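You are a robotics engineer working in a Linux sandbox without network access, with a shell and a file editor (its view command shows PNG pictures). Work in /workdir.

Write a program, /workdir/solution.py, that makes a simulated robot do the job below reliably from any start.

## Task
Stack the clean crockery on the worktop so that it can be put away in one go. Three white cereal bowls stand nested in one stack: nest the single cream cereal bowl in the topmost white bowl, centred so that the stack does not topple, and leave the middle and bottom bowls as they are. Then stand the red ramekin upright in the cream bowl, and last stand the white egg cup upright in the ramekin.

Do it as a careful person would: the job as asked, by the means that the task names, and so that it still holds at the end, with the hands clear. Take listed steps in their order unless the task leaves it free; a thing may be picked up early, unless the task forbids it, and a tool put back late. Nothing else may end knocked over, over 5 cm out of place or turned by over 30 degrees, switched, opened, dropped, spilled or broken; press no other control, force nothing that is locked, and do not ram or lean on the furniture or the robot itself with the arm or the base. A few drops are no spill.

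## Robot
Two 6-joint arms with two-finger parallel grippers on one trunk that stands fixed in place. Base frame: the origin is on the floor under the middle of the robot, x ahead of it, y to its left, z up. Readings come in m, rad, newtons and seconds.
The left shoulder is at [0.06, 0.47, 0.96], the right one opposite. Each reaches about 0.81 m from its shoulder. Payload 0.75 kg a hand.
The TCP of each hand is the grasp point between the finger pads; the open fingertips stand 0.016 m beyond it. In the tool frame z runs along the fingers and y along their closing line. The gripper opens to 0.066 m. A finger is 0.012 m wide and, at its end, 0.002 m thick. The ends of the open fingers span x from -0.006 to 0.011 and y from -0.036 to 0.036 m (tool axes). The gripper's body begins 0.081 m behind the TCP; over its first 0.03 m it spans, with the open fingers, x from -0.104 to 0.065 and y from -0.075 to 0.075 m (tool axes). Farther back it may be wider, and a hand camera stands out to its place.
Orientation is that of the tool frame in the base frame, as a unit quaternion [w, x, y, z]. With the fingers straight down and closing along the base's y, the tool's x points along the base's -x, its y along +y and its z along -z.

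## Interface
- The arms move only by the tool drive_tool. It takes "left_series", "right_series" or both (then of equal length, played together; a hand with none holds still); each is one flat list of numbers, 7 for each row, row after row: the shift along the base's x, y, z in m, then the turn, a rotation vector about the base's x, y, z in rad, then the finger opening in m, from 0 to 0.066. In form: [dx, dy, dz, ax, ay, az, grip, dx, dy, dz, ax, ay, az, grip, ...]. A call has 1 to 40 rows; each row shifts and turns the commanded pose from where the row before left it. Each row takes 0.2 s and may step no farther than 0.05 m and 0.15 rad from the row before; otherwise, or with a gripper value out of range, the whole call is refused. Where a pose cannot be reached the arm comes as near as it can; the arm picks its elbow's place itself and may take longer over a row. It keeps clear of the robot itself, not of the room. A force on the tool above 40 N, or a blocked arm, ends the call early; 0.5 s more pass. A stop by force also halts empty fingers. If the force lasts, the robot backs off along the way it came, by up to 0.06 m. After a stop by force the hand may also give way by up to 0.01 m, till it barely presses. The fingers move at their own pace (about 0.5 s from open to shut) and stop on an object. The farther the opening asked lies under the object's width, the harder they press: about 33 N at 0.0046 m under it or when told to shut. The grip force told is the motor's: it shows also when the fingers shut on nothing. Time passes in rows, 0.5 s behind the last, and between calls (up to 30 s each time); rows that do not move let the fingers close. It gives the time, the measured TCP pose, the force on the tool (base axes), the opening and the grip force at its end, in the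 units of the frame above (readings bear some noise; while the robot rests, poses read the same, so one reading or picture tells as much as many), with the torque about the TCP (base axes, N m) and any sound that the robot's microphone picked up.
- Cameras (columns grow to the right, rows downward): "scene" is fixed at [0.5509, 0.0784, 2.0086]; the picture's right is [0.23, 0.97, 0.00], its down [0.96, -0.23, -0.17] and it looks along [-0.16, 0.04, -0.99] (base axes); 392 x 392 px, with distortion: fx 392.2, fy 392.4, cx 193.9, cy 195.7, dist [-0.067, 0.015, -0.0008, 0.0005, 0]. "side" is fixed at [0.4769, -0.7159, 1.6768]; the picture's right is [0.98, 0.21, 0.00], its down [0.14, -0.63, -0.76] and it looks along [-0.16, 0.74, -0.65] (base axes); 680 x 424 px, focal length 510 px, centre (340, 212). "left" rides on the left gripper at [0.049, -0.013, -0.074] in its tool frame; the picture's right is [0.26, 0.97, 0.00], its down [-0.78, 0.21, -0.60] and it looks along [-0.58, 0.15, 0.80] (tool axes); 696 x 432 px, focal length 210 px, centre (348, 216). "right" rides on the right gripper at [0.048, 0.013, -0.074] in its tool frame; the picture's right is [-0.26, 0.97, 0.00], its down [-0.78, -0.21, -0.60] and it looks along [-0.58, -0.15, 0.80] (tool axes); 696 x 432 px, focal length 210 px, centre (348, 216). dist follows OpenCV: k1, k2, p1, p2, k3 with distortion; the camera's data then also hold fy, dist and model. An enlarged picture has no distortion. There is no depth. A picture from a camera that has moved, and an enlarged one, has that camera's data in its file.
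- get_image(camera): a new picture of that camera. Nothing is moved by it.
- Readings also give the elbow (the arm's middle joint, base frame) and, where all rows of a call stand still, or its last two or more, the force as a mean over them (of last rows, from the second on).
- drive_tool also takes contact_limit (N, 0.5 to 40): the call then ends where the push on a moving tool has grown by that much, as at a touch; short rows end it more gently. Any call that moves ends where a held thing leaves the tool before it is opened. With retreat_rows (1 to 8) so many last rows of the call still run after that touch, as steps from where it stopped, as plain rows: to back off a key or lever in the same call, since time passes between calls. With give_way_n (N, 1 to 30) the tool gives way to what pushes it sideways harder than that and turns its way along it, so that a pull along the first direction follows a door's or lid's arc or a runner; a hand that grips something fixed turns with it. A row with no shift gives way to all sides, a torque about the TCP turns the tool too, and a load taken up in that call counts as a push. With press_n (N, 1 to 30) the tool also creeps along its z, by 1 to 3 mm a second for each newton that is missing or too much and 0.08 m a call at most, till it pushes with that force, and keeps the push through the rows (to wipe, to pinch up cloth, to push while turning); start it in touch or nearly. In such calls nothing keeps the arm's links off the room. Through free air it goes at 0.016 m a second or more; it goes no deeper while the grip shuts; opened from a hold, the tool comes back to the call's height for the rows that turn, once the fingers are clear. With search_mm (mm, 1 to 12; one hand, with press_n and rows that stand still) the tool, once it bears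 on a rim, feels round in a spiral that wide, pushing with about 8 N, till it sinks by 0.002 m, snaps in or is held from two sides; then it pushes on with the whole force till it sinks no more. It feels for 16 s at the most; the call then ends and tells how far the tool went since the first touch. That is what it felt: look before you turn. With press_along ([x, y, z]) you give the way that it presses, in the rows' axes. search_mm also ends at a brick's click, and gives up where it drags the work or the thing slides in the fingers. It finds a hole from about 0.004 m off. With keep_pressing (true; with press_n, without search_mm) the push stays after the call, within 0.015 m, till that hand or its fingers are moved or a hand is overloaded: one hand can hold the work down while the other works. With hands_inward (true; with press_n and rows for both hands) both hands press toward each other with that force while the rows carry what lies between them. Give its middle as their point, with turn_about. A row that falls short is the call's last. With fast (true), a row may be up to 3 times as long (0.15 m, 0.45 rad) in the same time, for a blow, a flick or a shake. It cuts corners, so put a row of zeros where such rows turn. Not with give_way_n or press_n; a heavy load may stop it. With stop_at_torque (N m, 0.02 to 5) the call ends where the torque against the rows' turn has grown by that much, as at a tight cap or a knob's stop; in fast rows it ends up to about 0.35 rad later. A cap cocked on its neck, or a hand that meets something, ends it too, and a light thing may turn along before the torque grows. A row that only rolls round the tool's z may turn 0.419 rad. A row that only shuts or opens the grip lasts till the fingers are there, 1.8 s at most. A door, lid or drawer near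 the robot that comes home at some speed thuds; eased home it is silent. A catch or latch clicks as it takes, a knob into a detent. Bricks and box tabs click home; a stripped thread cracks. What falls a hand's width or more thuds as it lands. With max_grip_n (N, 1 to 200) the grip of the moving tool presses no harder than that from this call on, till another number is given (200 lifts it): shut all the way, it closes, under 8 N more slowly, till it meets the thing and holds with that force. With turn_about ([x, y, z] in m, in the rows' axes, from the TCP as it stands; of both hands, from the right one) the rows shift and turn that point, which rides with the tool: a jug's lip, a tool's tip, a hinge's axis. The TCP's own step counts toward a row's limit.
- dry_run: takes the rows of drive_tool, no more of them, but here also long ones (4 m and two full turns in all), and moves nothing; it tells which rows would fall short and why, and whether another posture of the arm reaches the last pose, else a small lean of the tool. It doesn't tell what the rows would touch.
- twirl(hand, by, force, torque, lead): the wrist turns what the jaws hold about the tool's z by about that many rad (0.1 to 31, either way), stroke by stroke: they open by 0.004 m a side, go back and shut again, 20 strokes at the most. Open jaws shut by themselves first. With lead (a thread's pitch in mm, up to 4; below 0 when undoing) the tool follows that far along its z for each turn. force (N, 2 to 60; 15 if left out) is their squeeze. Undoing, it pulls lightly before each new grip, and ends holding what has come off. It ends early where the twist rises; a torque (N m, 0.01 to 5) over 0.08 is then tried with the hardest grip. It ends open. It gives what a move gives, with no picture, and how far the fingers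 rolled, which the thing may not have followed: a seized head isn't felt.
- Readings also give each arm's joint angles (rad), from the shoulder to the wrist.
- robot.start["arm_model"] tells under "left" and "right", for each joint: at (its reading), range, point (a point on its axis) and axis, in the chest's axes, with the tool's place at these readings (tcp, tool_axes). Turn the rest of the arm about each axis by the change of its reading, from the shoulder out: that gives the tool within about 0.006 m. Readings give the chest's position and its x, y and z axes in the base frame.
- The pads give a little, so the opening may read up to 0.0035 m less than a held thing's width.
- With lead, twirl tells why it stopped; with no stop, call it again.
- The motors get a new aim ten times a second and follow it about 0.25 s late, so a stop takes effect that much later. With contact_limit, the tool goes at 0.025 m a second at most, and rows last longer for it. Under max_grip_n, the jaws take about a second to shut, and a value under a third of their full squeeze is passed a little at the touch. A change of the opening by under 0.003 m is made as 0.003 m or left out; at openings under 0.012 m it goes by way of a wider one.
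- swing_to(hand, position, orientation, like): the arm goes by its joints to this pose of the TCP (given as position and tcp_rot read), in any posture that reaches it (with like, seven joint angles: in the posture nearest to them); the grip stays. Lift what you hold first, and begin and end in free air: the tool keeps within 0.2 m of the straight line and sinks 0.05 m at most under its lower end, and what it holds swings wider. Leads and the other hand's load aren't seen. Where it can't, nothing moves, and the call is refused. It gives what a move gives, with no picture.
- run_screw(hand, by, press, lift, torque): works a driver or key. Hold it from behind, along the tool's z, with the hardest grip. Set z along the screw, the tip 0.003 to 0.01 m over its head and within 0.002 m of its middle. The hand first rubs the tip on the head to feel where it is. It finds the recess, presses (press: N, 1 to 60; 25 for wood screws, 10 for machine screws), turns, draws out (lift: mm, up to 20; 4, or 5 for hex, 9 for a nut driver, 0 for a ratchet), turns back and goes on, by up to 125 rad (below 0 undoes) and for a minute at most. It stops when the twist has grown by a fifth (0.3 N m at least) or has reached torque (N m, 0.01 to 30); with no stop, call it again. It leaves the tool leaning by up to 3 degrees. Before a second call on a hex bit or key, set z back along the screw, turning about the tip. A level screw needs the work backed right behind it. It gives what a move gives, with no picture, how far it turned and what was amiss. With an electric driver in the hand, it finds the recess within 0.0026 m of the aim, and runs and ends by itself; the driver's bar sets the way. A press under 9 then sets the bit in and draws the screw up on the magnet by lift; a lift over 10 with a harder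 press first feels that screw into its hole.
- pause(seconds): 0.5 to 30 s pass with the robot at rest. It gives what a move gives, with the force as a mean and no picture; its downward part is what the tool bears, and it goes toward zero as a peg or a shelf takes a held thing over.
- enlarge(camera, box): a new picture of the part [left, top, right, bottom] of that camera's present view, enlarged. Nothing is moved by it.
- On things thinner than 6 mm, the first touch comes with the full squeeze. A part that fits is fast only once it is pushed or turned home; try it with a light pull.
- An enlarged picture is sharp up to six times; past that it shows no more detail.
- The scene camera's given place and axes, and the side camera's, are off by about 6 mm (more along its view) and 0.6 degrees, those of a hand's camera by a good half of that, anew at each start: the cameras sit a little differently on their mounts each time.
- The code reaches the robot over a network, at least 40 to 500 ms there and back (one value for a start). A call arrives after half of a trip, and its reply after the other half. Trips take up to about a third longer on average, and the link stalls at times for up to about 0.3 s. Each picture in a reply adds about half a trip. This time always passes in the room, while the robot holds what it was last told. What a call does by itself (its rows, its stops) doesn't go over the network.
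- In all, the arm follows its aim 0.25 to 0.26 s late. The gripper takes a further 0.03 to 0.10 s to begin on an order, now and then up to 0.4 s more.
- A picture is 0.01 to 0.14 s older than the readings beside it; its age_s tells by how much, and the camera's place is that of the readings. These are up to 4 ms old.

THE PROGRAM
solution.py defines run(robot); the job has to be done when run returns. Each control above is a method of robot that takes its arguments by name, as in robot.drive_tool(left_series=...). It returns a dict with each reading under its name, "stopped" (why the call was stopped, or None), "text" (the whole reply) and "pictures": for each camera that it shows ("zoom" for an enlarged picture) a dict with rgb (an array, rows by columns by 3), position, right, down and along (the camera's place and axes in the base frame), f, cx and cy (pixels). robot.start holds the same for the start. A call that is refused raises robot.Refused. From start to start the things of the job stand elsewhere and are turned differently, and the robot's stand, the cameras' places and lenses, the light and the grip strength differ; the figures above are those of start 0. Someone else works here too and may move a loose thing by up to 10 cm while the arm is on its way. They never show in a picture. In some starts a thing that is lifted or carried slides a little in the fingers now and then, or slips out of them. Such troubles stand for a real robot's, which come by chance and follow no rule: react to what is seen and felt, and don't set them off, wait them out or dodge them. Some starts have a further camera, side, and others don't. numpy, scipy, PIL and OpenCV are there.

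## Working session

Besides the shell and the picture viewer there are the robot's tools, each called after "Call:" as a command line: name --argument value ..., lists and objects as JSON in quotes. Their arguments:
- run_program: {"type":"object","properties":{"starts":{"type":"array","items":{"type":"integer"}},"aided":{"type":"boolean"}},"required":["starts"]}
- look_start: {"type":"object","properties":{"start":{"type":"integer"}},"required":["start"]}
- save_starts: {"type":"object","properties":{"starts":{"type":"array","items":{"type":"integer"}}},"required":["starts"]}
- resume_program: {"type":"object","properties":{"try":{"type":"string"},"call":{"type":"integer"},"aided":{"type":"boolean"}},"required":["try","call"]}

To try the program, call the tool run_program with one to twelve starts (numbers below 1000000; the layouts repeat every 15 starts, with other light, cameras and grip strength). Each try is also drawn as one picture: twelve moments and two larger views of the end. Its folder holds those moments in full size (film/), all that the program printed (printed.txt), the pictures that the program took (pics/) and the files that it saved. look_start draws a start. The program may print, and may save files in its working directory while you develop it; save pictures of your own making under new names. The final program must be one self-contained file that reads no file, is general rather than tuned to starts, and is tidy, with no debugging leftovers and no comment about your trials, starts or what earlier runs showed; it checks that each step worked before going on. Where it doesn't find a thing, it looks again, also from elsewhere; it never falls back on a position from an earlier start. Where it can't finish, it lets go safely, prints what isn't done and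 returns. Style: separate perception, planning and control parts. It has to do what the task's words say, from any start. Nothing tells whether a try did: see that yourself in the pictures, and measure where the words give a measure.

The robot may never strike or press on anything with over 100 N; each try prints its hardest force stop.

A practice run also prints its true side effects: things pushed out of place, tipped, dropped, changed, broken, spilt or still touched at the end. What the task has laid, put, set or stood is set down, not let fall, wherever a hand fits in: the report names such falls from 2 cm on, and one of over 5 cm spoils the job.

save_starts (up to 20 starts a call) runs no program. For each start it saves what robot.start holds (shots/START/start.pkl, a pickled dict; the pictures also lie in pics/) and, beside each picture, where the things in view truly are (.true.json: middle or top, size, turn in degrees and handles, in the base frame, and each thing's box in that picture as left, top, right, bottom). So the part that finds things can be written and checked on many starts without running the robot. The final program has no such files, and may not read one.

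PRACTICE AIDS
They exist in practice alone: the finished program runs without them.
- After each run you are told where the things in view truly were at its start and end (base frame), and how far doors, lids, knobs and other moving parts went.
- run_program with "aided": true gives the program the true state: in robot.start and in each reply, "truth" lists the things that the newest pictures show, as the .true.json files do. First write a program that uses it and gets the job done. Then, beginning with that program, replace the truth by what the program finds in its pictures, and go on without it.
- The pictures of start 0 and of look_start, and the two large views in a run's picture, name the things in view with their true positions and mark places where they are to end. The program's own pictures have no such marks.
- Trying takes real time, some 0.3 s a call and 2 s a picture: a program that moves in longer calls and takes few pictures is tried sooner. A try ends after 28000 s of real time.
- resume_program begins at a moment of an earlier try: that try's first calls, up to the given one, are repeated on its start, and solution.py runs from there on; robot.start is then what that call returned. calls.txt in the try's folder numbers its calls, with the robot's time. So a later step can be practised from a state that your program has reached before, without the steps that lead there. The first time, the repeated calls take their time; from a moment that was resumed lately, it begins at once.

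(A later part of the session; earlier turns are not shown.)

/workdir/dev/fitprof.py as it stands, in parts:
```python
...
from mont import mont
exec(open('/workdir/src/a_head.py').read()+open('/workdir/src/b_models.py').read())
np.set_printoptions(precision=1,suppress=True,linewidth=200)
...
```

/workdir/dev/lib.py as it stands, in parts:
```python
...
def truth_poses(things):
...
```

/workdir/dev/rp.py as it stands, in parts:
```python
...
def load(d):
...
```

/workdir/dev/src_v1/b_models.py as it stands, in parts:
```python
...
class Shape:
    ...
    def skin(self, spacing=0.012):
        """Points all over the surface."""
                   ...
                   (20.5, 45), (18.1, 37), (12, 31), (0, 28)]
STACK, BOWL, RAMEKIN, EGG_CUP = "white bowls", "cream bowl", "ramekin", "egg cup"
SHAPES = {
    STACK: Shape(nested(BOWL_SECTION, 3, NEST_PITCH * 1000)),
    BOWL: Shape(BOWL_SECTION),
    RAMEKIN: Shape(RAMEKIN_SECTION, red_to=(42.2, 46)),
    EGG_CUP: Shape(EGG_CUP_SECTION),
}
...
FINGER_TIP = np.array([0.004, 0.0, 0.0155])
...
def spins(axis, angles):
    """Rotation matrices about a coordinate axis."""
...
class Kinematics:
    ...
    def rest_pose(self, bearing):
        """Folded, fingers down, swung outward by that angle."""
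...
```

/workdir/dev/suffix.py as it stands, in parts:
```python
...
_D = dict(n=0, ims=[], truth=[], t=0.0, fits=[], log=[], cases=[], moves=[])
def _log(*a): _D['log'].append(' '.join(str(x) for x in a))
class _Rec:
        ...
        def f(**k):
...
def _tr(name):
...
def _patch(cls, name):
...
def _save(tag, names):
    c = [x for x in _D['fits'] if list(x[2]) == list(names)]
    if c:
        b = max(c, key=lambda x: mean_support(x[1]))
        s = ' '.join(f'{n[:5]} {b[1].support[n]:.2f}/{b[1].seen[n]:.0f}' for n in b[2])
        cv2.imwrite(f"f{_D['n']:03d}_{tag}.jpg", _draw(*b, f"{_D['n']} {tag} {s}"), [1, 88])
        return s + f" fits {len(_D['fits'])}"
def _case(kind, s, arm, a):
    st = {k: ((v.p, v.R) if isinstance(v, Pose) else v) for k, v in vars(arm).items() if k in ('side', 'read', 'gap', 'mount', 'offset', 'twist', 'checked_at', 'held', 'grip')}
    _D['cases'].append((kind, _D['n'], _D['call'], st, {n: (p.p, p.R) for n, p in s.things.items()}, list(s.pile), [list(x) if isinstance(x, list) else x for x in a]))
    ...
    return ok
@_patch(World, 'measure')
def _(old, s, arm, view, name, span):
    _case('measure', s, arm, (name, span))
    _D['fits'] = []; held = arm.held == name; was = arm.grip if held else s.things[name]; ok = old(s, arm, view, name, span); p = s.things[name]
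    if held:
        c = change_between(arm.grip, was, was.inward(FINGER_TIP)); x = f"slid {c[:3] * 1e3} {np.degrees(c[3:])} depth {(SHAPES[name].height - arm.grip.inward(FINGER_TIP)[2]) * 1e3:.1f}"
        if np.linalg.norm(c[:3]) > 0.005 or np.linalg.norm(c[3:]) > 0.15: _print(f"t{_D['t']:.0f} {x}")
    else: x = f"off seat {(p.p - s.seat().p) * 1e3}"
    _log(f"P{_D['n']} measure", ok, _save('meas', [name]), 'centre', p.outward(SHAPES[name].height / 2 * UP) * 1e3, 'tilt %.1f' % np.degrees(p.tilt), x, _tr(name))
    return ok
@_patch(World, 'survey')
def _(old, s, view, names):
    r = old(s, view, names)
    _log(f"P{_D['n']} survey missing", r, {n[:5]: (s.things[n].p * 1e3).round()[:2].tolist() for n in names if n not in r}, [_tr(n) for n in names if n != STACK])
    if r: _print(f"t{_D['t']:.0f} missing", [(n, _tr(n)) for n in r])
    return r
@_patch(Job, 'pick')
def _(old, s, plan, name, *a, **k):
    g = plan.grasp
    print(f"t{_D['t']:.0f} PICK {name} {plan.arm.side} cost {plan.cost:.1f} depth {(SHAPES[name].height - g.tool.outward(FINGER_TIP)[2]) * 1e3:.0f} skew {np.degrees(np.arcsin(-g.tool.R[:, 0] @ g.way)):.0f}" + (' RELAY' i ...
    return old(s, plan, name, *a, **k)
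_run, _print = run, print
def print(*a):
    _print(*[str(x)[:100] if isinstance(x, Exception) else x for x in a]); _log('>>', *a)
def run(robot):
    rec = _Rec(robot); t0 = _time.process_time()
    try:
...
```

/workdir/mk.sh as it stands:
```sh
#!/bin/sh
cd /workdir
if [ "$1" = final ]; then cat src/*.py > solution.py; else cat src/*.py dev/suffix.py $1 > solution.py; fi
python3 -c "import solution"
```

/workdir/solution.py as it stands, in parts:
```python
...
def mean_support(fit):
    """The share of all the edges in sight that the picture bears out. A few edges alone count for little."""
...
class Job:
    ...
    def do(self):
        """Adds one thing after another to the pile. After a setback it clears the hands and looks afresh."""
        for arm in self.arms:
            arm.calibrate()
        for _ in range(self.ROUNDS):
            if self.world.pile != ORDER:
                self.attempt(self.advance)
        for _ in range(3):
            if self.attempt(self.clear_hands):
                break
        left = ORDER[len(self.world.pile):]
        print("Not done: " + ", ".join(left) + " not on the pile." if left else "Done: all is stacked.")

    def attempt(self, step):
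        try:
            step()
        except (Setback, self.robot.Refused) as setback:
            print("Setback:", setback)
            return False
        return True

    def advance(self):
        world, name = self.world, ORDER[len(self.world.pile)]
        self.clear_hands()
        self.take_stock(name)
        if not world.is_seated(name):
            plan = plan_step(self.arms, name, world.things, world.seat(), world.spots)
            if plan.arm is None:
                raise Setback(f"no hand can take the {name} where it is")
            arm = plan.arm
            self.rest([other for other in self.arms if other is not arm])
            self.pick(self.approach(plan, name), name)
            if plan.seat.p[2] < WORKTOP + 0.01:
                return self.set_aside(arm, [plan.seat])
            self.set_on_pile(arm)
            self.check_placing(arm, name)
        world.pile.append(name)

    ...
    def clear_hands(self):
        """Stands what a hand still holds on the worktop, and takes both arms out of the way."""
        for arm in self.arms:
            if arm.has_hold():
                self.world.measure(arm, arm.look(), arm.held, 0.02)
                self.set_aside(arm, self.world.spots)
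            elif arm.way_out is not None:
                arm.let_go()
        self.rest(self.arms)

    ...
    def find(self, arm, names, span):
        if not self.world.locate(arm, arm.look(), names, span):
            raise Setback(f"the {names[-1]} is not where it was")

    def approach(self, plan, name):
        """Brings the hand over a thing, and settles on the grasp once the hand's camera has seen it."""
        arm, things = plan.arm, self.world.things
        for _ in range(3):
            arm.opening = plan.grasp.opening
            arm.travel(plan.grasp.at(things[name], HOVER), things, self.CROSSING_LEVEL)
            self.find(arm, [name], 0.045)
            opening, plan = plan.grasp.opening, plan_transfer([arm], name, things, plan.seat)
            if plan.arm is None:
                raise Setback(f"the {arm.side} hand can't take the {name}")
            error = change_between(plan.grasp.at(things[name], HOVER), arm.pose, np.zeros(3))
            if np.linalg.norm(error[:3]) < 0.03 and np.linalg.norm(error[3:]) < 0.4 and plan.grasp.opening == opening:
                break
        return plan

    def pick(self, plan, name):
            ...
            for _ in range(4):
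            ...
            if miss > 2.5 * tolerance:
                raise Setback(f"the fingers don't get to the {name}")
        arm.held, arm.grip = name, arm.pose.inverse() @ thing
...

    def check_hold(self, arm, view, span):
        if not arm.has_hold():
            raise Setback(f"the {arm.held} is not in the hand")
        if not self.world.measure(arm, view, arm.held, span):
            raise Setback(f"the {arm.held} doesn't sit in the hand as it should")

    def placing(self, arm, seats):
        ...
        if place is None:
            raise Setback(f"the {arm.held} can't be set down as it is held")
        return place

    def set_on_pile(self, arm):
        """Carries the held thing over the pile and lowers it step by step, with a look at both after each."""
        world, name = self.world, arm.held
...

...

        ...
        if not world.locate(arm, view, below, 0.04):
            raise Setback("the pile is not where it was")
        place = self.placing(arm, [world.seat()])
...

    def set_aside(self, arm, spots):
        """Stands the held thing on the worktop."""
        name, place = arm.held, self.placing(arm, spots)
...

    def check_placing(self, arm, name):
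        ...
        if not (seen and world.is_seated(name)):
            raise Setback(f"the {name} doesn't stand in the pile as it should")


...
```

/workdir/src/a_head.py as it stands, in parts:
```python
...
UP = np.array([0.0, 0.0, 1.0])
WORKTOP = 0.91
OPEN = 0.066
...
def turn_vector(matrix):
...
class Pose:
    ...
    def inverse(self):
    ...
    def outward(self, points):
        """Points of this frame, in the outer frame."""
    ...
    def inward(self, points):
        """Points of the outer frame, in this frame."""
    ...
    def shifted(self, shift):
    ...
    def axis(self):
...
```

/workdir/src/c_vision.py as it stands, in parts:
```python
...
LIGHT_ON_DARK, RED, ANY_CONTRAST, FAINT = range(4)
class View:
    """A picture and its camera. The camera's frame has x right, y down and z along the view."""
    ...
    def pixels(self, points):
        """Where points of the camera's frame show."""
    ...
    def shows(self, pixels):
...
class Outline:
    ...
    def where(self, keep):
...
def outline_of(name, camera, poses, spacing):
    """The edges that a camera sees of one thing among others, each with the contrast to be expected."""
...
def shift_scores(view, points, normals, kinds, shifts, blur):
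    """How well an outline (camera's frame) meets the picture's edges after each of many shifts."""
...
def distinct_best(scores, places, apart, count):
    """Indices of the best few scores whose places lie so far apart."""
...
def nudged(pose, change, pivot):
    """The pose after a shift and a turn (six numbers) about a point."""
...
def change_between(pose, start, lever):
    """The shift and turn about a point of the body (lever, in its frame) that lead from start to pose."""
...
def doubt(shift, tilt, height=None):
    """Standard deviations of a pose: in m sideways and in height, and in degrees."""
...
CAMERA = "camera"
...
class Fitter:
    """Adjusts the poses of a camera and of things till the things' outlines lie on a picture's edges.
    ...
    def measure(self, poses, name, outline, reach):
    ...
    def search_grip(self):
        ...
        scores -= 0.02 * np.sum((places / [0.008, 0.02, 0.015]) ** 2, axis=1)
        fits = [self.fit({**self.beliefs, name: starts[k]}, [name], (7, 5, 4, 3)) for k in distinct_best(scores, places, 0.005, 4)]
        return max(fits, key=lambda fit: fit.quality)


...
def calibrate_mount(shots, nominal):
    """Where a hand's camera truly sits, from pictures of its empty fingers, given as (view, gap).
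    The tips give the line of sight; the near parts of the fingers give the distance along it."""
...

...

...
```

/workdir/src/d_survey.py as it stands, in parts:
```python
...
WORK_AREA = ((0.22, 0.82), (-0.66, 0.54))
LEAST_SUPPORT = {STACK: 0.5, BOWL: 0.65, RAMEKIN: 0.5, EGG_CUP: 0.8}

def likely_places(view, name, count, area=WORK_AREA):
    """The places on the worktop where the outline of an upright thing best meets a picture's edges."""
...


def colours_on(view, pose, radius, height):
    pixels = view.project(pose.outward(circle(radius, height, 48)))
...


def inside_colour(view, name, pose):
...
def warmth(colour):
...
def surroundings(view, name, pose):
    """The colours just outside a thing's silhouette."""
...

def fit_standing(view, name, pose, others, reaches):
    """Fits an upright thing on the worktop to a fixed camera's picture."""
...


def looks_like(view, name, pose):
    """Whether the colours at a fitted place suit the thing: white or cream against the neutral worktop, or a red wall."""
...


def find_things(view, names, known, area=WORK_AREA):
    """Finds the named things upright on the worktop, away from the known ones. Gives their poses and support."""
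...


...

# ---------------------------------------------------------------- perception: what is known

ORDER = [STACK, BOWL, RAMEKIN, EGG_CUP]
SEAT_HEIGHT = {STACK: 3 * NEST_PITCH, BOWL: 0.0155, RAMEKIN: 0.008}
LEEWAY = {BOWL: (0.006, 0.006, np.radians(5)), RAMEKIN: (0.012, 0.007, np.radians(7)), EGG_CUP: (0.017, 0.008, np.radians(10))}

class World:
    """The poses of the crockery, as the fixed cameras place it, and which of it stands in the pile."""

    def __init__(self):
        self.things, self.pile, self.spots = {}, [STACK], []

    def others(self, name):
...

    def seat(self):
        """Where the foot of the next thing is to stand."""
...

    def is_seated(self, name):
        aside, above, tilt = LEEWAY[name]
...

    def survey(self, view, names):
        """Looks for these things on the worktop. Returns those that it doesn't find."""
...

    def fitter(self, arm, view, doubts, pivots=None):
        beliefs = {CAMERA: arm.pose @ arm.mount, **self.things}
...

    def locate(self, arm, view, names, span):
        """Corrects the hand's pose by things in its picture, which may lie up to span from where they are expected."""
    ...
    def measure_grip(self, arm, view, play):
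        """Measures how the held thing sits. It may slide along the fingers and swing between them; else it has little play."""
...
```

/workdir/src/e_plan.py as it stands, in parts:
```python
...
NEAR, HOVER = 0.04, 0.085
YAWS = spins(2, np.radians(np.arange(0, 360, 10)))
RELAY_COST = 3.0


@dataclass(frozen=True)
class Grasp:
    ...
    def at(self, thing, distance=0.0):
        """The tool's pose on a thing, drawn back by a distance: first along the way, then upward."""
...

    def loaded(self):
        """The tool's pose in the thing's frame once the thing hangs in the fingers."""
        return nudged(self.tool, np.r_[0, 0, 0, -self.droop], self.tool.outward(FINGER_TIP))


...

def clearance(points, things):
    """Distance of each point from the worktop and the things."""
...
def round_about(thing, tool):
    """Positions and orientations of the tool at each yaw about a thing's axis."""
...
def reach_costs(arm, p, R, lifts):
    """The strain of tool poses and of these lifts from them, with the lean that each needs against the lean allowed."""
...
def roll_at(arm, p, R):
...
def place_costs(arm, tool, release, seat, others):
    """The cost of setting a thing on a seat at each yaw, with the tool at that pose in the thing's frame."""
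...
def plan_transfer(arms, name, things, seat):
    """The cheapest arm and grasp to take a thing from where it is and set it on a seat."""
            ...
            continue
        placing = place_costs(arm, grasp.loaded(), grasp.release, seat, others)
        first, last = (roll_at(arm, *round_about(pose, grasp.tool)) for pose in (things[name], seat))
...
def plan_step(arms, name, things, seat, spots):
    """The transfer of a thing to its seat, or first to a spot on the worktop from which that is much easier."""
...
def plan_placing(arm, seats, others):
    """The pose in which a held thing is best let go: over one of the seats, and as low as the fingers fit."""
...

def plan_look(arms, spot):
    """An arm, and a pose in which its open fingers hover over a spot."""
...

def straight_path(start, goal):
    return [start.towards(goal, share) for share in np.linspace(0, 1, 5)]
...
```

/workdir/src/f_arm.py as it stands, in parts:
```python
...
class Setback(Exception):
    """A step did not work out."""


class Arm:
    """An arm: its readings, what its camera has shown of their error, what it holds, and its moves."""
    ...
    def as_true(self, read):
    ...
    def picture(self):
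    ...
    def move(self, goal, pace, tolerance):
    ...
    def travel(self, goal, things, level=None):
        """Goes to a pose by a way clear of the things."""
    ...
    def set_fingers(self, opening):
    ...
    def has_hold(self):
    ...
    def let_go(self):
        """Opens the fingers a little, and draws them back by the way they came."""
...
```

View /workdir/pics/v.png

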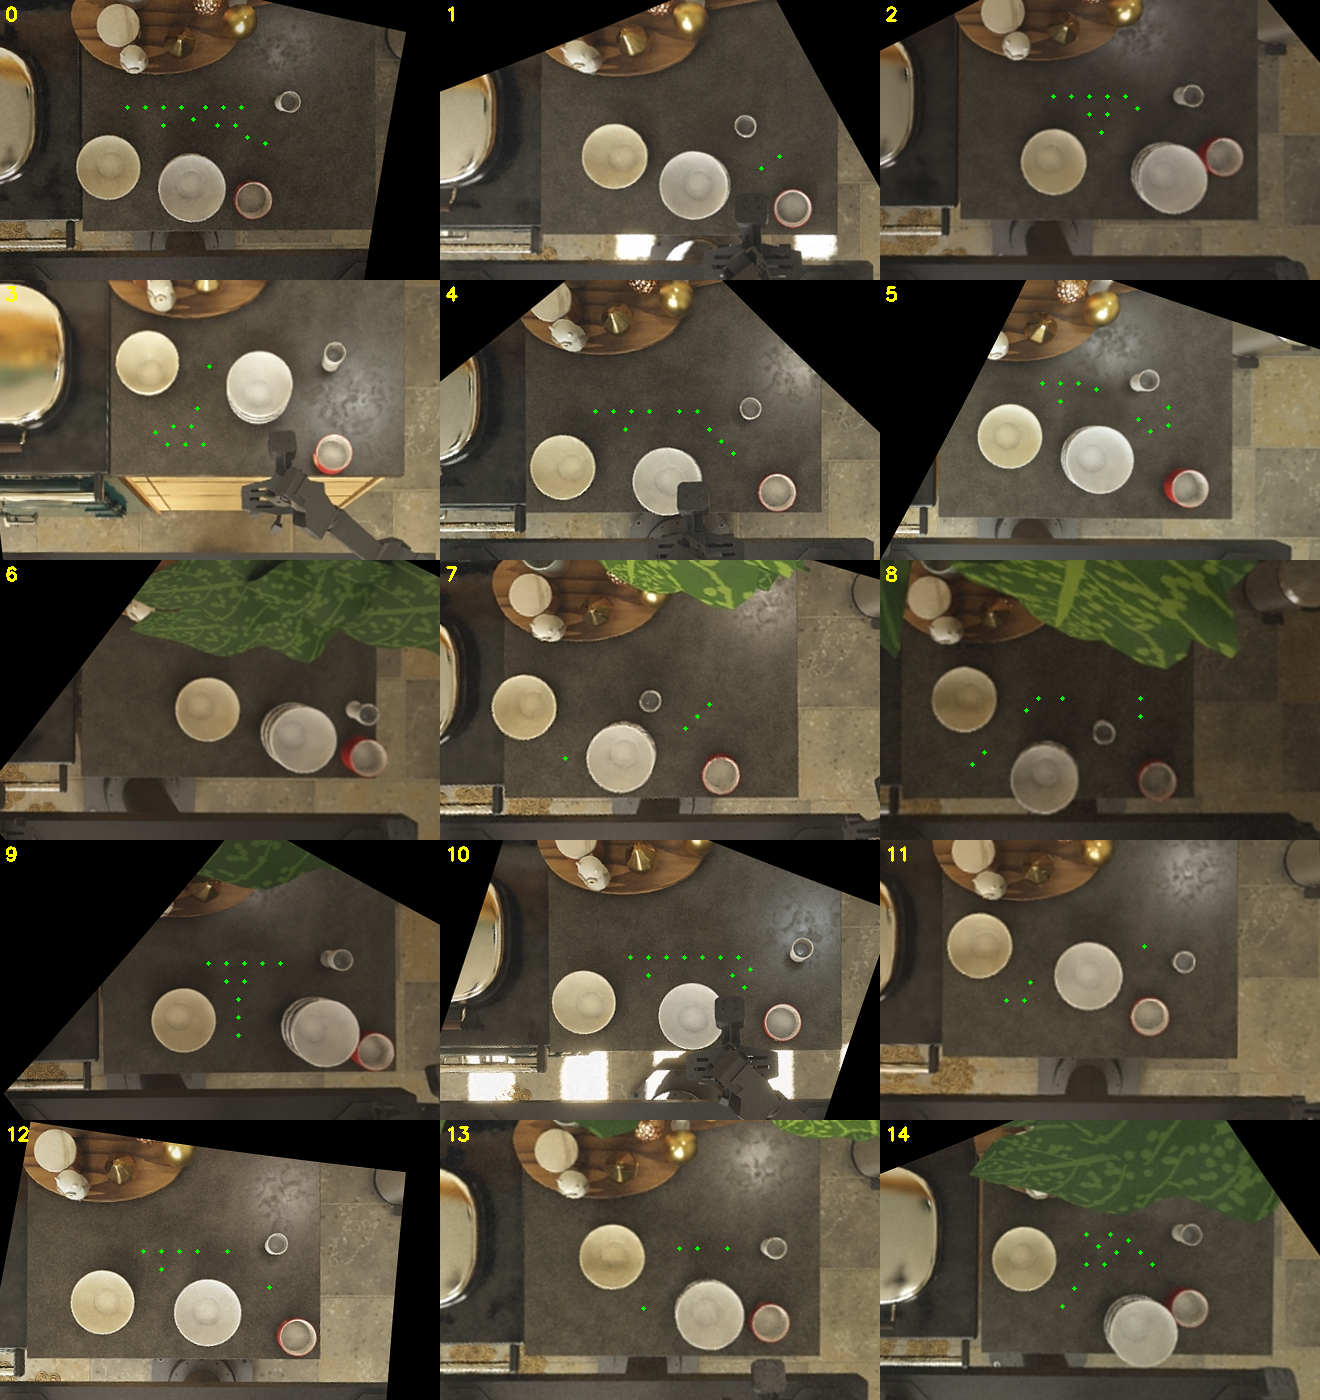

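```bash
cd /workdir && cp -r src dev/src_v2 && python3 - <<'E'
s=open('src/d_survey.py').read()

a=s.index('def likely_places'); b=s.index('def colours_on')
s=s[:a]+'''def stances_of(name, toppled):
    """The poses in which a thing may rest on the worktop, about the base's z axis."""
    stances = [Pose(WORKTOP * UP)]
    if toppled and name in (RAMEKIN, EGG_CUP):
        shape, R = SHAPES[name], spins(1, np.radians(86.5))
        foot = np.array([-shape.height / 2, 0, WORKTOP - (shape.skin(0.004) @ R[2]).min()])
        stances += [Pose(yaw @ foot, yaw @ R) for yaw in spins(2, np.radians(np.arange(0, 360, 15)))]
    return stances


def likely_poses(view, name, stances, area, count):
    """The poses within an area in which a thing's outline best meets a picture's edges."""
    shape, tile, step = SHAPES[name], 0.12, 0.004
    side = np.arange(-tile / 2, tile / 2, step)
    shifts = np.stack(np.meshgrid(side, side, [0.0]), -1).reshape(-1, 3)
    poses, scores = [], []
    for x, y, stance in itertools.product(*(np.arange(low + tile / 2, high, tile) for low, high in area), stances):
        pose = stance.shifted([x, y, 0])
        local = view.pose.inverse() @ pose
        shown = shifts[view.shows(view.pixels(local.p + shifts @ view.pose.R + shape.height * local.axis))]
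        if local.p[2] < 0.08 or not len(shown):
            continue
        outline = outline_of(name, view.pose, {name: pose}, shape.radius / 5)
        outline = outline.where(outline.kinds != ANY_CONTRAST)
        blur = np.clip(np.round(1.6 * step * view.f[0] / local.p[2]) / 2, 1.0, 4.0)
        match = shift_scores(view, local.outward(outline.points), outline.normals @ local.R.T, outline.kinds,
                             shown @ view.pose.R, blur)
        for k in distinct_best(match, shown, shape.radius, 4):
            poses.append(pose.shifted(shown[k]))
            scores.append(match[k])
    return [poses[k] for k in distinct_best(np.array(scores), np.array([pose.p for pose in poses]), shape.radius, count)]


'''+s[b:]

a=s.index('def fit_standing'); b=s.index('def looks_like')
s=s[:a]+'''def fit_resting(view, name, pose, others):
    """Fits a thing that rests on a level surface to a picture. Gives its pose and support."""
    doubts = {CAMERA: doubt(1e-4, 0.01), name: np.r_[0.01, 0.01, 0.002, np.radians([0.2, 0.2, 10])]}
    fitter = Fitter(view, {CAMERA: view.pose, **others, name: pose}, doubts, {CAMERA: view.pose})
    scale = view.f[0] / np.linalg.norm(pose.p - view.pose.p) / 350
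    fit = fitter.fit(fitter.beliefs, [name], np.maximum(np.array([3.0, 2.0, 1.0]) * scale, 2))
    place, yaw = fit.poses[name].p, turn_vector(fit.poses[name].R @ pose.R.T)[2]
    return Pose(np.r_[place[:2], pose.p[2]], spins(2, yaw) @ pose.R), fit.support[name]


'''+s[b:]

a=s.index('def find_things'); b=s.index('# ---------------------------------------------------------------- perception: what is known')
s=s[:a]+'''def room_between(name, places, things):
    """How far a thing would be from the nearest of the others, seen from above, at each of these places."""
    gaps = [np.linalg.norm((places - pose.p)[..., :2], axis=-1) - SHAPES[n].radius for n, pose in things.items()]
    return np.min(gaps, axis=0, initial=1.0) - SHAPES[name].radius


def sightings(view, name, stances, known, area=WORK_AREA):
    """The poses, away from the known things, in which a picture shows something like this thing; the best first."""
    fits = [fit_resting(view, name, pose, known) for pose in likely_poses(view, name, stances, area, 10 if name == EGG_CUP else 4)
            if room_between(name, pose.p, known) > -0.015]
    fits.sort(key=lambda fit: -fit[1])
    return [pose for pose, support in fits if support > LEAST_SUPPORT[name] and looks_like(view, name, pose)]


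def find_things(view, names, known, toppled):
    """Finds the named things on the worktop. The white bowls and the cream one are told apart by comparing their colours."""
    found = {}
    for name in sorted(names, key=ORDER.index):
        options = sightings(view, name, stances_of(name, toppled), {**known, **found})
        if name == STACK:
            options = sorted(options[:2], key=lambda pose: warmth(inside_colour(view, name, pose)))
        if options:
            found[name] = options[0]
    if STACK in names:
        warmths = [warmth(inside_colour(view, name, found[name])) for name in (STACK, BOWL) if name in found]
        if len(warmths) < 2 or warmths[1] < warmths[0] + 0.04:
            found = {name: pose for name, pose in found.items() if name not in (STACK, BOWL)}
    return found


def free_spots(view, name, things, area):
    """Places within an area where a thing could be stood: clear of all, and bare worktop in the picture."""
    bare = np.median(np.concatenate([surroundings(view, n, pose) for n, pose in things.items()]), axis=0)

    def is_bare(place):
        colours = np.concatenate([colours_on(view, Pose(place), r, 0.0) for r in np.linspace(0, SHAPES[name].radius, 5) + 0.01])
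        odd = (np.abs(np.log((colours + 10) / (bare + 10))).max(1) > 0.45) | (np.abs(warmth(colours) - warmth(bare)) > 0.12)
        return odd.mean() < 0.03

    places = np.array(list(itertools.product(*(np.arange(low + 0.03, high + 0.031, 0.015) for low, high in area - [0, 0.03]), [WORKTOP])))
    places = np.reshape([place for place in places[room_between(name, places, things) > 0.025] if is_bare(place)], (-1, 3))
    return [Pose(places[k]) for k in distinct_best(room_between(name, places, things), places, 0.04, 16)]


'''+s[b:]
s=s.replace('''ORDER = [STACK, BOWL, RAMEKIN, EGG_CUP]\n''','')
s=s.replace('''        self.things, self.pile, self.spots = {}, [STACK], []
''','''        self.things, self.pile, self.spots, self.places_seen = {}, [STACK], [], []

    @property
    def area(self):
        """The ranges of x and y within which things have stood: there the worktop is known to be."""
        return np.array([np.min(self.places_seen, axis=0), np.max(self.places_seen, axis=0)]).T
''')
a=s.index('    def survey(self'); b=s.index('    def fitter(self')
s=s[:a]+'''    def survey(self, view, names, toppled=False):
        """Looks for these things on the worktop. Returns those that it doesn't find."""
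        found = find_things(view, names, {name: pose for name, pose in self.things.items() if name not in names}, toppled)
        self.things.update(found)
        self.places_seen += [pose.p[:2] for pose in found.values()]
        return [name for name in names if name not in found]

    def track_pile(self, view):
        """Follows the pile, by its topmost bowl, if it has been moved."""
        name = self.pile[:2][-1]
        was = self.things[name].p
        loose = {n: pose for n, pose in self.things.items() if n not in self.pile}
        places = sightings(view, name, [Pose(was * UP)], loose, was[:2, None] + [-0.12, 0.12])
        if places and min(np.linalg.norm(pose.p - was) for pose in places) > 0.025:
            self.things.update({n: self.things[n].shifted(places[0].p - was) for n in self.pile})

'''+s[b:]
open('src/d_survey.py','w').write(s)

s=open('src/b_models.py').read()
s=s.replace('STACK, BOWL, RAMEKIN, EGG_CUP = "white bowls"','ORDER = STACK, BOWL, RAMEKIN, EGG_CUP = ["white bowls"').replace('"ramekin", "egg cup"\n','"ramekin", "egg cup"]\n')
open('src/b_models.py','w').write(s)

s=open('src/e_plan.py').read()
a=s.index('def plan_look'); b=s.index('def straight_path')
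s=s[:a]+'''def plan_rise(arm, place, others, area):
    """The pose to which a held thing is carried low before it is raised to its place. If it slipped there, it would stay
    on the worktop, though one that is held by its rim swings and skips toward that side."""
    name, tool, start = arm.held, arm.grip.inverse(), (arm.pose @ arm.grip).p
    skips = SKIP * (YAWS @ tool.outward(FINGER_TIP))[:, :2] / SHAPES[name].radius
    rolls = [roll_at(arm, pose.p, pose.R) for pose in (arm.pose, place @ tool)]
    low, high = area[:, 0] + [0.07, 0.04], area[:, 1]
    best, least = Pose(start), np.inf
    for x, y in sorted(itertools.product(np.arange(-6, 7) * 0.03, repeat=2), key=np.linalg.norm):
        spot = Pose(np.array([start[0] + x, start[1] + y, WORKTOP + NEAR]))
        room = room_between(name, np.linspace(start, spot.p, 8), others)
        if room.min() < min(0.025, room[0] - 0.002) or spot.p[0] > max(start[0], high[0] - SHAPES[name].radius):
            continue
        falls = spot.p[:2] + np.multiply.outer([0, 1], skips)
        costs = (60 * np.linalg.norm(falls - np.clip(falls, low, high), axis=-1).max(0)
                 + 4 * (np.hypot(x, y) + np.linalg.norm(place.p - spot.p))
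                 + 0.3 * np.abs(np.subtract.outer(rolls, roll_at(arm, *round_about(spot, tool)))).T @ [1.0, 1.5])
        if costs.min() < least:
            costs += place_costs(arm, tool, arm.gap, spot, others)
        if costs.min() < least:
            best, least = Pose(spot.p, YAWS[np.argmin(costs)]), costs.min()
    return best if least < np.inf else None


def plan_look(arms, point, distance, slants):
    """An arm and a pose in which its camera sees a point from that far, clear of the fingers, at one of those slants."""
    options = []
    for arm, slant in itertools.product(arms, slants):
        sight = arm.mount.p + distance * spins(1, -CLEAR_SIGHT) @ UP
        R = spins(1, np.pi + CLEAR_SIGHT + slant)
        p, R = round_about(Pose(point), Pose(-R @ sight, R))
        costs = reach_costs(arm, p, R, []) + abs(slant) + 0.5 * np.abs(roll_at(arm, p, R))
        options.append((costs.min(), arm, Pose(p[np.argmin(costs)], R[np.argmin(costs)])))
    cost, arm, pose = min(options, key=lambda option: option[0])
    return (arm, pose) if cost < np.inf else None


'''+s[b:]
s=s.replace('RELAY_COST = 3.0\n','RELAY_COST = 3.0\nSKIP = 0.08\nCLEAR_SIGHT = 0.2\n')
s=s.replace('''    def loaded(self):
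        """The tool's pose in the thing's frame once the thing hangs in the fingers."""
        return nudged(self.tool, np.r_[0, 0, 0, -self.droop], self.tool.outward(FINGER_TIP))
''','''    def loaded(self, tool):
        """A pose of the tool in the thing's frame, as it will be once the thing hangs in the fingers."""
        return nudged(tool, np.r_[0, 0, 0, -self.droop], tool.outward(FINGER_TIP))
''').replace('grasp.loaded(), grasp.release','grasp.loaded(grasp.tool), grasp.release')
open('src/e_plan.py','w').write(s)

s=open('src/c_vision.py').read()
s=s.replace('''        fits = [self.fit({**self.beliefs, name: starts[k]}, [name], (7, 5, 4, 3)) for k in distinct_best(scores, places, 0.005, 4)]
        return max(fits, key=lambda fit: fit.quality)
''','''        likely = [starts[k] for k in distinct_best(scores, places, 0.005, 4)] + [self.beliefs[name]]
        return max((self.fit({**self.beliefs, name: pose}, [name], (8, 6, 4, 3)) for pose in likely), key=lambda fit: fit.quality)
''')
open('src/c_vision.py','w').write(s)
E
cat > src/g_job.py <<'E'
# ---------------------------------------------------------------- control: the job

class Lost(Setback):
    """A thing can't be found."""
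    weight = 4


class Job:
    PATIENCE = 16
    CROSSING_LEVEL = 1.13
    DESCENT = ((HOVER, 0.008), (0.05, 0.005), (0.022, 0.003), (0.008, 0.0025), (0.001, 0.003))
    LOOKOUTS = [(0.55, -0.3), (0.55, 0.0), (0.55, 0.25), (0.35, 0.2), (0.35, -0.1), (0.35, -0.4), (0.68, -0.35), (0.68, -0.1)]

    def __init__(self, robot):
        self.robot, self.world, self.regrasped = robot, World(), set()
        self.arms = [Arm(robot, side) for side in ("left", "right")]

    def do(self):
        """Adds one thing after another to the pile. After a setback it clears the hands and looks afresh."""
        spent = sum(self.attempt(arm.calibrate) for arm in self.arms)
        while self.world.pile != ORDER and spent < self.PATIENCE:
            spent += self.attempt(self.advance) or 1
        clear = any(self.attempt(self.clear_hands) == 0 for _ in range(3))
        undone = [f"the {name} is not on the pile" for name in ORDER[len(self.world.pile):]]
        undone += [] if clear else ["the hands are not clear"]
        print("Not done: " + "; ".join(undone) + "." if undone else "Done: all is stacked.")

    def attempt(self, step):
        """Runs a step. Returns the weight of its setback, or 0."""
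        try:
            step()
        except (Setback, self.robot.Refused) as setback:
            print("Setback:", setback)
            return getattr(setback, "weight", 1)
        return 0

    def advance(self):
        world, name = self.world, ORDER[len(self.world.pile)]
        self.clear_hands()
        self.take_stock(name)
        if not world.is_seated(name):
            plan = plan_step(self.arms, name, world.things, world.seat(), world.spots)
            if plan.arm is None:
                raise Lost(f"no hand can take the {name} where it is")
            arm = plan.arm
            self.rest([other for other in self.arms if other is not arm])
            self.pick(self.approach(plan, name), name)
            if plan.seat.p[2] < WORKTOP + 0.01:
                return self.set_aside(arm, [plan.seat])
            self.carry_low(arm)
            self.set_on_pile(arm)
            self.check_placing(arm, name)
        world.pile.append(name)

    def rest(self, arms, bearing=0.3):
        for arm in arms:
            goal = arm.as_true(arm.kinematics.rest_pose(bearing))
            if np.linalg.norm(goal.p - arm.pose.p) > 0.02:
                arm.travel(goal, self.world.things, self.CROSSING_LEVEL)

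    def clear_hands(self):
        """Stands what a hand still holds on the worktop, and takes both arms out of the way."""
        for arm in self.arms:
            if arm.has_hold():
                self.world.measure_grip(arm, arm.look(), LOOSE)
                self.set_aside(arm, self.world.spots)
            elif arm.way_out is not None:
                arm.let_go()
        self.rest(self.arms)

    # ------------------------------------------------------------ looking

    def fixed_view(self, camera):
        return View(self.robot.get_image(camera=camera)["pictures"][camera])

    def hand_view(self, arm, pose):
        """A picture from a hand brought to a pose, with the camera's place corrected by the pile if that shows."""
        self.rest([other for other in self.arms if other is not arm])
        arm.opening = OPEN
        arm.travel(pose, self.world.things, self.CROSSING_LEVEL)
        view = arm.look()
        located = STACK in self.world.things and self.world.locate(arm, view, self.world.pile[-2:], 0.04)
        view.pose = arm.pose @ arm.mount
        return view, located

    def take_stock(self, name):
        """Looks where the loose things and the pile are."""
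        world, overview = self.world, self.fixed_view("scene")
        world.things.pop(name, None)
        missing = world.survey(overview, [n for n in ORDER if n not in world.pile or n not in world.things])
        if name in missing:
            self.search(name, missing)
        world.track_pile(overview)
        world.spots = [Pose(np.r_[world.things[name].p[:2], WORKTOP])] if not world.is_on_pile(name) else []
        world.spots += free_spots(overview, name, world.things, world.area)

    def search(self, name, missing):
        """Looks again for a thing: with the arms farther out of the way, in the pile, and with the hands' cameras."""
        world = self.world
        self.rest(self.arms, 0.9)
        for camera in {"scene", "side"} & set(self.robot.start["pictures"]):
            missing = world.survey(self.fixed_view(camera), missing)
            if name not in missing:
                return
        if STACK not in missing and self.look_into_pile(name):
            return
        for look in filter(None, (plan_look(self.arms, np.r_[place, WORKTOP], 0.38, SLANTS) for place in self.LOOKOUTS)):
            missing = world.survey(self.hand_view(*look)[0], missing, toppled=True)
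            if name not in missing:
                return
        raise Lost(f"the {name} can't be found")

    def look_into_pile(self, name):
        world = self.world
        for look in filter(None, (plan_look(self.arms, world.seat().p, 0.3, [slant]) for slant in (0.55, -0.55))):
            world.things[name] = world.seat()
            view, located = self.hand_view(*look)
            if located and world.measure(look[0], view, name, 0.02) and world.is_on_pile(name):
                return True
            del world.things[name]
        return False

    def find(self, arm, names, span):
        if not self.world.locate(arm, arm.look(), names, span):
            raise Setback(f"the {names[-1]} is not where it was")

    # ------------------------------------------------------------ taking

    def approach(self, plan, name):
        """Brings the hand over a thing, and settles on the grasp once the hand's camera has seen it."""
        arm, things = plan.arm, self.world.things
        for _ in range(3):
            arm.opening = plan.grasp.opening
            arm.travel(plan.grasp.at(things[name], HOVER), things, self.CROSSING_LEVEL)
            self.find(arm, [name], 0.045)
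            opening, plan = plan.grasp.opening, plan_transfer([arm], name, things, plan.seat)
            if plan.arm is None:
                raise Setback(f"the {arm.side} hand can't take the {name}")
            error = change_between(plan.grasp.at(things[name], HOVER), arm.pose, np.zeros(3))
            if np.linalg.norm(error[:3]) < 0.03 and np.linalg.norm(error[3:]) < 0.4 and plan.grasp.opening == opening:
                break
        return plan

    def pick(self, plan, name):
        arm, grasp, thing = plan.arm, plan.grasp, self.world.things[name]
        arm.grasp, arm.way_out, arm.opening = grasp, grasp.tool.R.T @ grasp.way, grasp.opening
        for distance, pace, tolerance in ((NEAR, arm.CAREFUL, 0.003), (0.0, arm.SLOW, 0.0025)):
            for _ in range(4):
                arm.move(grasp.at(thing, distance), pace, 0.7 * tolerance)
                self.find(arm, [name], 0.015)
                miss = np.linalg.norm(grasp.at(thing, distance).p - arm.pose.p)
                if miss < tolerance:
                    break
            if miss > 2.5 * tolerance:
                raise Setback(f"the fingers don't get to the {name}")
        arm.held, arm.grip = name, arm.pose.inverse() @ thing
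        arm.set_fingers(0.0)
        self.check_hold(arm, LOOSE)
        arm.move(arm.pose.shifted(NEAR * UP), arm.SLOW, 0.01)
        arm.grip = grasp.loaded(arm.grip.inverse()).inverse()
        self.check_hold(arm, LOOSE)

    def check_hold(self, arm, play=FIRM):
        """Measures how the held thing sits. Returns the picture."""
        if not arm.has_hold():
            raise Setback(f"the {arm.held} is not in the hand")
        view = arm.look()
        if not self.world.measure_grip(arm, view, play):
            raise Setback(f"the {arm.held} doesn't sit in the hand as it should")
        return view

    # ------------------------------------------------------------ carrying and setting down

    def placing(self, arm, seats):
        place = plan_placing(arm, seats, self.world.others(arm.held))
        if place is None:
            raise Setback(f"the {arm.held} can't be set down as it is held")
        return place

    def carry_low(self, arm):
        """Takes the held thing away from the worktop's edges. If it has slid far down the fingers, it is to be taken anew."""
        world, name = self.world, arm.held
        if world.is_on_pile(name):
            return
        spot = plan_rise(arm, self.placing(arm, [world.seat()]), world.others(name), world.area)
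        if spot is not None:
            arm.travel(spot @ arm.grip.inverse(), world.things)
            self.check_hold(arm)
        if grip_depth(name, arm.grip.inverse()) < 0.6 * grip_depth(name, arm.grasp.tool) and name not in self.regrasped:
            self.regrasped.add(name)
            raise Setback(f"the {name} has slid down the fingers")

    def set_on_pile(self, arm):
        """Carries the held thing over the pile and lowers it step by step, with a look at both after each."""
        world, below = self.world, self.world.pile[-2:]

        def goal(height):
            return place.shifted(height * UP) @ arm.grip.inverse()

        place = self.placing(arm, [world.seat()])
        arm.travel(goal(HOVER), world.things)
        if not world.locate(arm, self.check_hold(arm), below, 0.04):
            raise Setback("the pile is not where it was")
        place = self.placing(arm, [world.seat()])
        for height, tolerance in self.DESCENT:
            for _ in range(4):
                if np.linalg.norm(goal(height).p - arm.pose.p) < tolerance:
                    break
                arm.move(goal(height), arm.SLOW, 0.7 * tolerance)
                if not world.locate(arm, self.check_hold(arm), below, 0.012) and height > 0.03:
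                    raise Setback("the pile is not where it was")
        world.things[arm.held] = arm.pose @ arm.grip
        arm.let_go()

    def set_aside(self, arm, spots):
        """Stands the held thing on the worktop."""
        place = self.placing(arm, spots)
        arm.travel(place.shifted(0.03 * UP) @ arm.grip.inverse(), self.world.things)
        for height, tolerance in ((0.012, 0.003), (-0.004, np.inf)):
            self.world.measure_grip(arm, arm.look(), FIRM)
            arm.move(place.shifted(height * UP) @ arm.grip.inverse(), arm.SLOW, tolerance)
        self.world.things[arm.held] = place
        arm.let_go()

    def check_placing(self, arm, name):
        """Looks, from two heights, whether the thing stands in the pile as it should."""
        world = self.world
        for lift in (0.0, HOVER - NEAR):
            if lift:
                arm.move(arm.pose.shifted(lift * UP), arm.CAREFUL, 0.01)
            view = arm.look()
            seen = world.locate(arm, view, world.pile[-2:], 0.012) and world.measure(arm, view, name, 0.012)
        if not (seen and world.is_seated(name)):
            raise Setback(f"the {name} doesn't stand in the pile as it should")


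def run(robot):
    Job(robot).do()
E
python3 - <<'E'
s=open('/workdir/src/f_arm.py').read()
s=s.replace('''    """A step did not work out."""
''','''    """A step did not work out."""
    weight = 1
''')
open('/workdir/src/f_arm.py','w').write(s)
s=open('/workdir/src/d_survey.py').read()
s=s.replace('''

class World:''','''LOOSE, FIRM = 4, 1


class World:''',1)
s=s.replace('''    def is_seated(self, name):''','''    def is_on_pile(self, name):
        offset = self.things[name].p - self.seat().p
        return np.linalg.norm(offset[:2]) < 0.06 and offset[2] > -0.01

    def is_seated(self, name):''')
open('/workdir/src/d_survey.py','w').write(s)
s=open('/workdir/src/e_plan.py').read()
s=s.replace('CLEAR_SIGHT = 0.2\n','CLEAR_SIGHT = 0.2\nSLANTS = np.radians([0, 20, -20, 40, -40])\n')
s=s.replace('''def clearance(points, things):''','''def grip_depth(name, tool):
    """How far below a thing's rim the fingertips are, for a pose of the tool in its frame."""
    return SHAPES[name].height - tool.outward(FINGER_TIP)[2]


def clearance(points, things):''')
open('/workdir/src/e_plan.py','w').write(s)

s=open('/workdir/dev/suffix.py').read()
s=s.replace("mean_support(x[1])","x[1].quality").replace("'held', 'grip')","'held', 'grip', 'way_out')")
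a=s.index("@_patch(World, 'measure')"); b=s.index("@_patch(Job, 'pick')")
s=s[:a]+'''@_patch(World, 'measure')
def _(old, s, arm, view, name, span):
    _case('measure', s, arm, (name, span))
    _D['fits'] = []; ok = old(s, arm, view, name, span); p = s.things[name]
    _log(f"P{_D['n']} measure", ok, _save('meas', [name]), 'centre', p.outward(SHAPES[name].height / 2 * UP) * 1e3, 'tilt %.1f' % np.degrees(p.tilt), f"off seat {(p.p - s.seat().p) * 1e3}", _tr(name))
    return ok
@_patch(World, 'measure_grip')
def _(old, s, arm, view, play):
    _case('grip', s, arm, (play,))
    _D['fits'] = []; name = arm.held; was = arm.grip; ok = old(s, arm, view, play); p = s.things[name]
    c = change_between(arm.grip, was, was.inward(FINGER_TIP)); x = f"slid {c[:3] * 1e3} {np.degrees(c[3:])} depth {(SHAPES[name].height - arm.grip.inward(FINGER_TIP)[2]) * 1e3:.1f}"
    if np.linalg.norm(c[:3]) > 0.004 or np.linalg.norm(c[3:]) > 0.1: _print(f"t{_D['t']:.0f} {x}")
    _log(f"P{_D['n']} grip", ok, _save('meas', [name]), 'centre', p.outward(SHAPES[name].height / 2 * UP) * 1e3, 'tilt %.1f' % np.degrees(p.tilt), x, _tr(name))
    return ok
@_patch(World, 'survey')
def _(old, s, view, names, toppled=False):
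    _D['cases'].append(('survey', _D['n'], _D['call'], (view.pose.p, view.pose.R, view.hidden.copy()), {n: (p.p, p.R) for n, p in s.things.items()}, list(s.pile), [list(names), toppled]))
    r = old(s, view, names, toppled)
    _log(f"P{_D['n']} survey missing", r, {n[:5]: (s.things[n].outward(SHAPES[n].height / 2 * UP) * 1e3).round()[:2].tolist() + [round(np.degrees(s.things[n].tilt))] for n in names if n not in r}, [_tr(n) for n in names if n != STACK])
    if r: _print(f"t{_D['t']:.0f} missing", [(n, _tr(n)) for n in r])
    return r
@_patch(World, 'track_pile')
def _(old, s, view):
    was = s.things[STACK].p; old(s, view)
    if np.any(was != s.things[STACK].p): print('pile moved', (s.things[STACK].p - was) * 1e3)
'''+s[b:]
open('/workdir/dev/suffix.py','w').write(s)
E
./mk.sh; cat dev/t8.py
```

```text
from lib import *
cam=sys.argv[1]
for i in range(40):
    s=pickle.load(open(f'/workdir/shots/{i}/start.pkl','rb')); v=View(s['pictures'][cam])
    T=truth_poses(json.load(open(f'/workdir/shots/{i}/pics/000_scene.true.json'))['things']); t0=time.time()
    F=find_things(v,list(SHAPES),{})
    print(i,' '.join(f'{n[:5]} '+(f'{np.linalg.norm(F[n][0].p-T[n].p)*1e3:3.0f} {F[n][1]:.2f}' if n in F else '--- ----') for n in SHAPES),'%.1f'%(time.time()-t0))
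```

```bash
cd /workdir && python3 - <<'E'
s=open('src/g_job.py').read()
s=s.replace('''        if name in missing:
            self.search(name, missing)
        world.track_pile(overview)
''','''        if STACK not in missing:
            world.track_pile(overview)
        if name in missing:
            self.search(name, missing)
''')
s=s.replace('''for camera in {"scene", "side"} & set(self.robot.start["pictures"]):''','''for camera in sorted({"scene", "side"} & set(self.robot.start["pictures"])):''')
open('src/g_job.py','w').write(s)
E
cat > dev/t8.py <<'E'
from lib import *
cam=sys.argv[1]; out=[]
for i in range(40):
    s=pickle.load(open(f'/workdir/shots/{i}/start.pkl','rb'))
    if cam not in s['pictures']: continue
    v=View(s['pictures'][cam])
    T=truth_poses(json.load(open(f'/workdir/shots/{i}/pics/000_scene.true.json'))['things']); t0=time.time()
    F=find_things(v,ORDER,{},False)
    out.append(f'{i}:'+'/'.join((f'{np.linalg.norm(F[n].p-T[n].p)*1e3:.0f}' if n in F else '-') for n in SHAPES))
print(' '.join(out),'%.1f'%(time.time()-t0))
E
cd dev; python3 t8.py scene & python3 t8.py side; wait; cd ..; ./mk.sh
```

```text
0:9/11/10/12 1:7/9/6/6 2:13/16/18/12 3:12/12/10/12 4:5/3/10/7 5:18/20/22/19 6:12/13/15/13 7:11/10/8/9 8:19/15/21/18 9:8/7/6/8 10:9/9/9/11 11:9/12/7/11 12:11/11/14/13 13:6/5/9/5 14:13/9/9/10 15:3/5/2/3 16:23/21/23/22 17:18/17/17/22 18:19/19/22/24 19:5/4/8/8 20:3/4/7/4 21:11/10/16/17 22:5/7/4/4 23:10/13/8/9 24:4/5/4/4 25:7/7/7/8 26:8/10/12/8 27:12/9/15/11 28:13/11/9/13 29:19/17/25/26 30:4/7/5/4 31:6/8/12/11 32:12/11/12/12 33:5/10/7/3 34:14/14/-/12 35:8/8/7/7 36:12/9/11/14 37:15/16/10/19 38:13/11/15/13 39:6/5/6/4 2.2
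0:4/7/4/4 1:6/6/4/5 2:8/9/6/8 3:12/16/9/11 4:7/7/11/10 5:13/24/9/9 6:8/13/5/5 7:2/2/0/2 8:7/9/8/8 9:4/5/6/5 10:4/5/3/3 11:10/14/5/4 12:15/15/15/13 13:10/14/10/11 14:8/8/7/5 15:3/4/4/4 16:1/1/3/2 17:3/2/5/5 18:2/4/4/3 19:4/4/4/3 20:-/-/7/7 21:3/2/2/2 22:9/15/7/8 23:8/11/8/8 24:3/2/4/5 25:8/2/5/6 26:5/5/5/6 27:5/5/5/5 28:15/22/17/12 29:2/5/3/3 30:12/9/9/6 31:13/12/22/15 32:6/5/5/5 33:-/-/10/12 34:4/5/4/4 35:13/14/12/12 36:15/19/11/10 37:7/8/7/6 38:4/2/9/9 39:6/6/7/6 2.3
```

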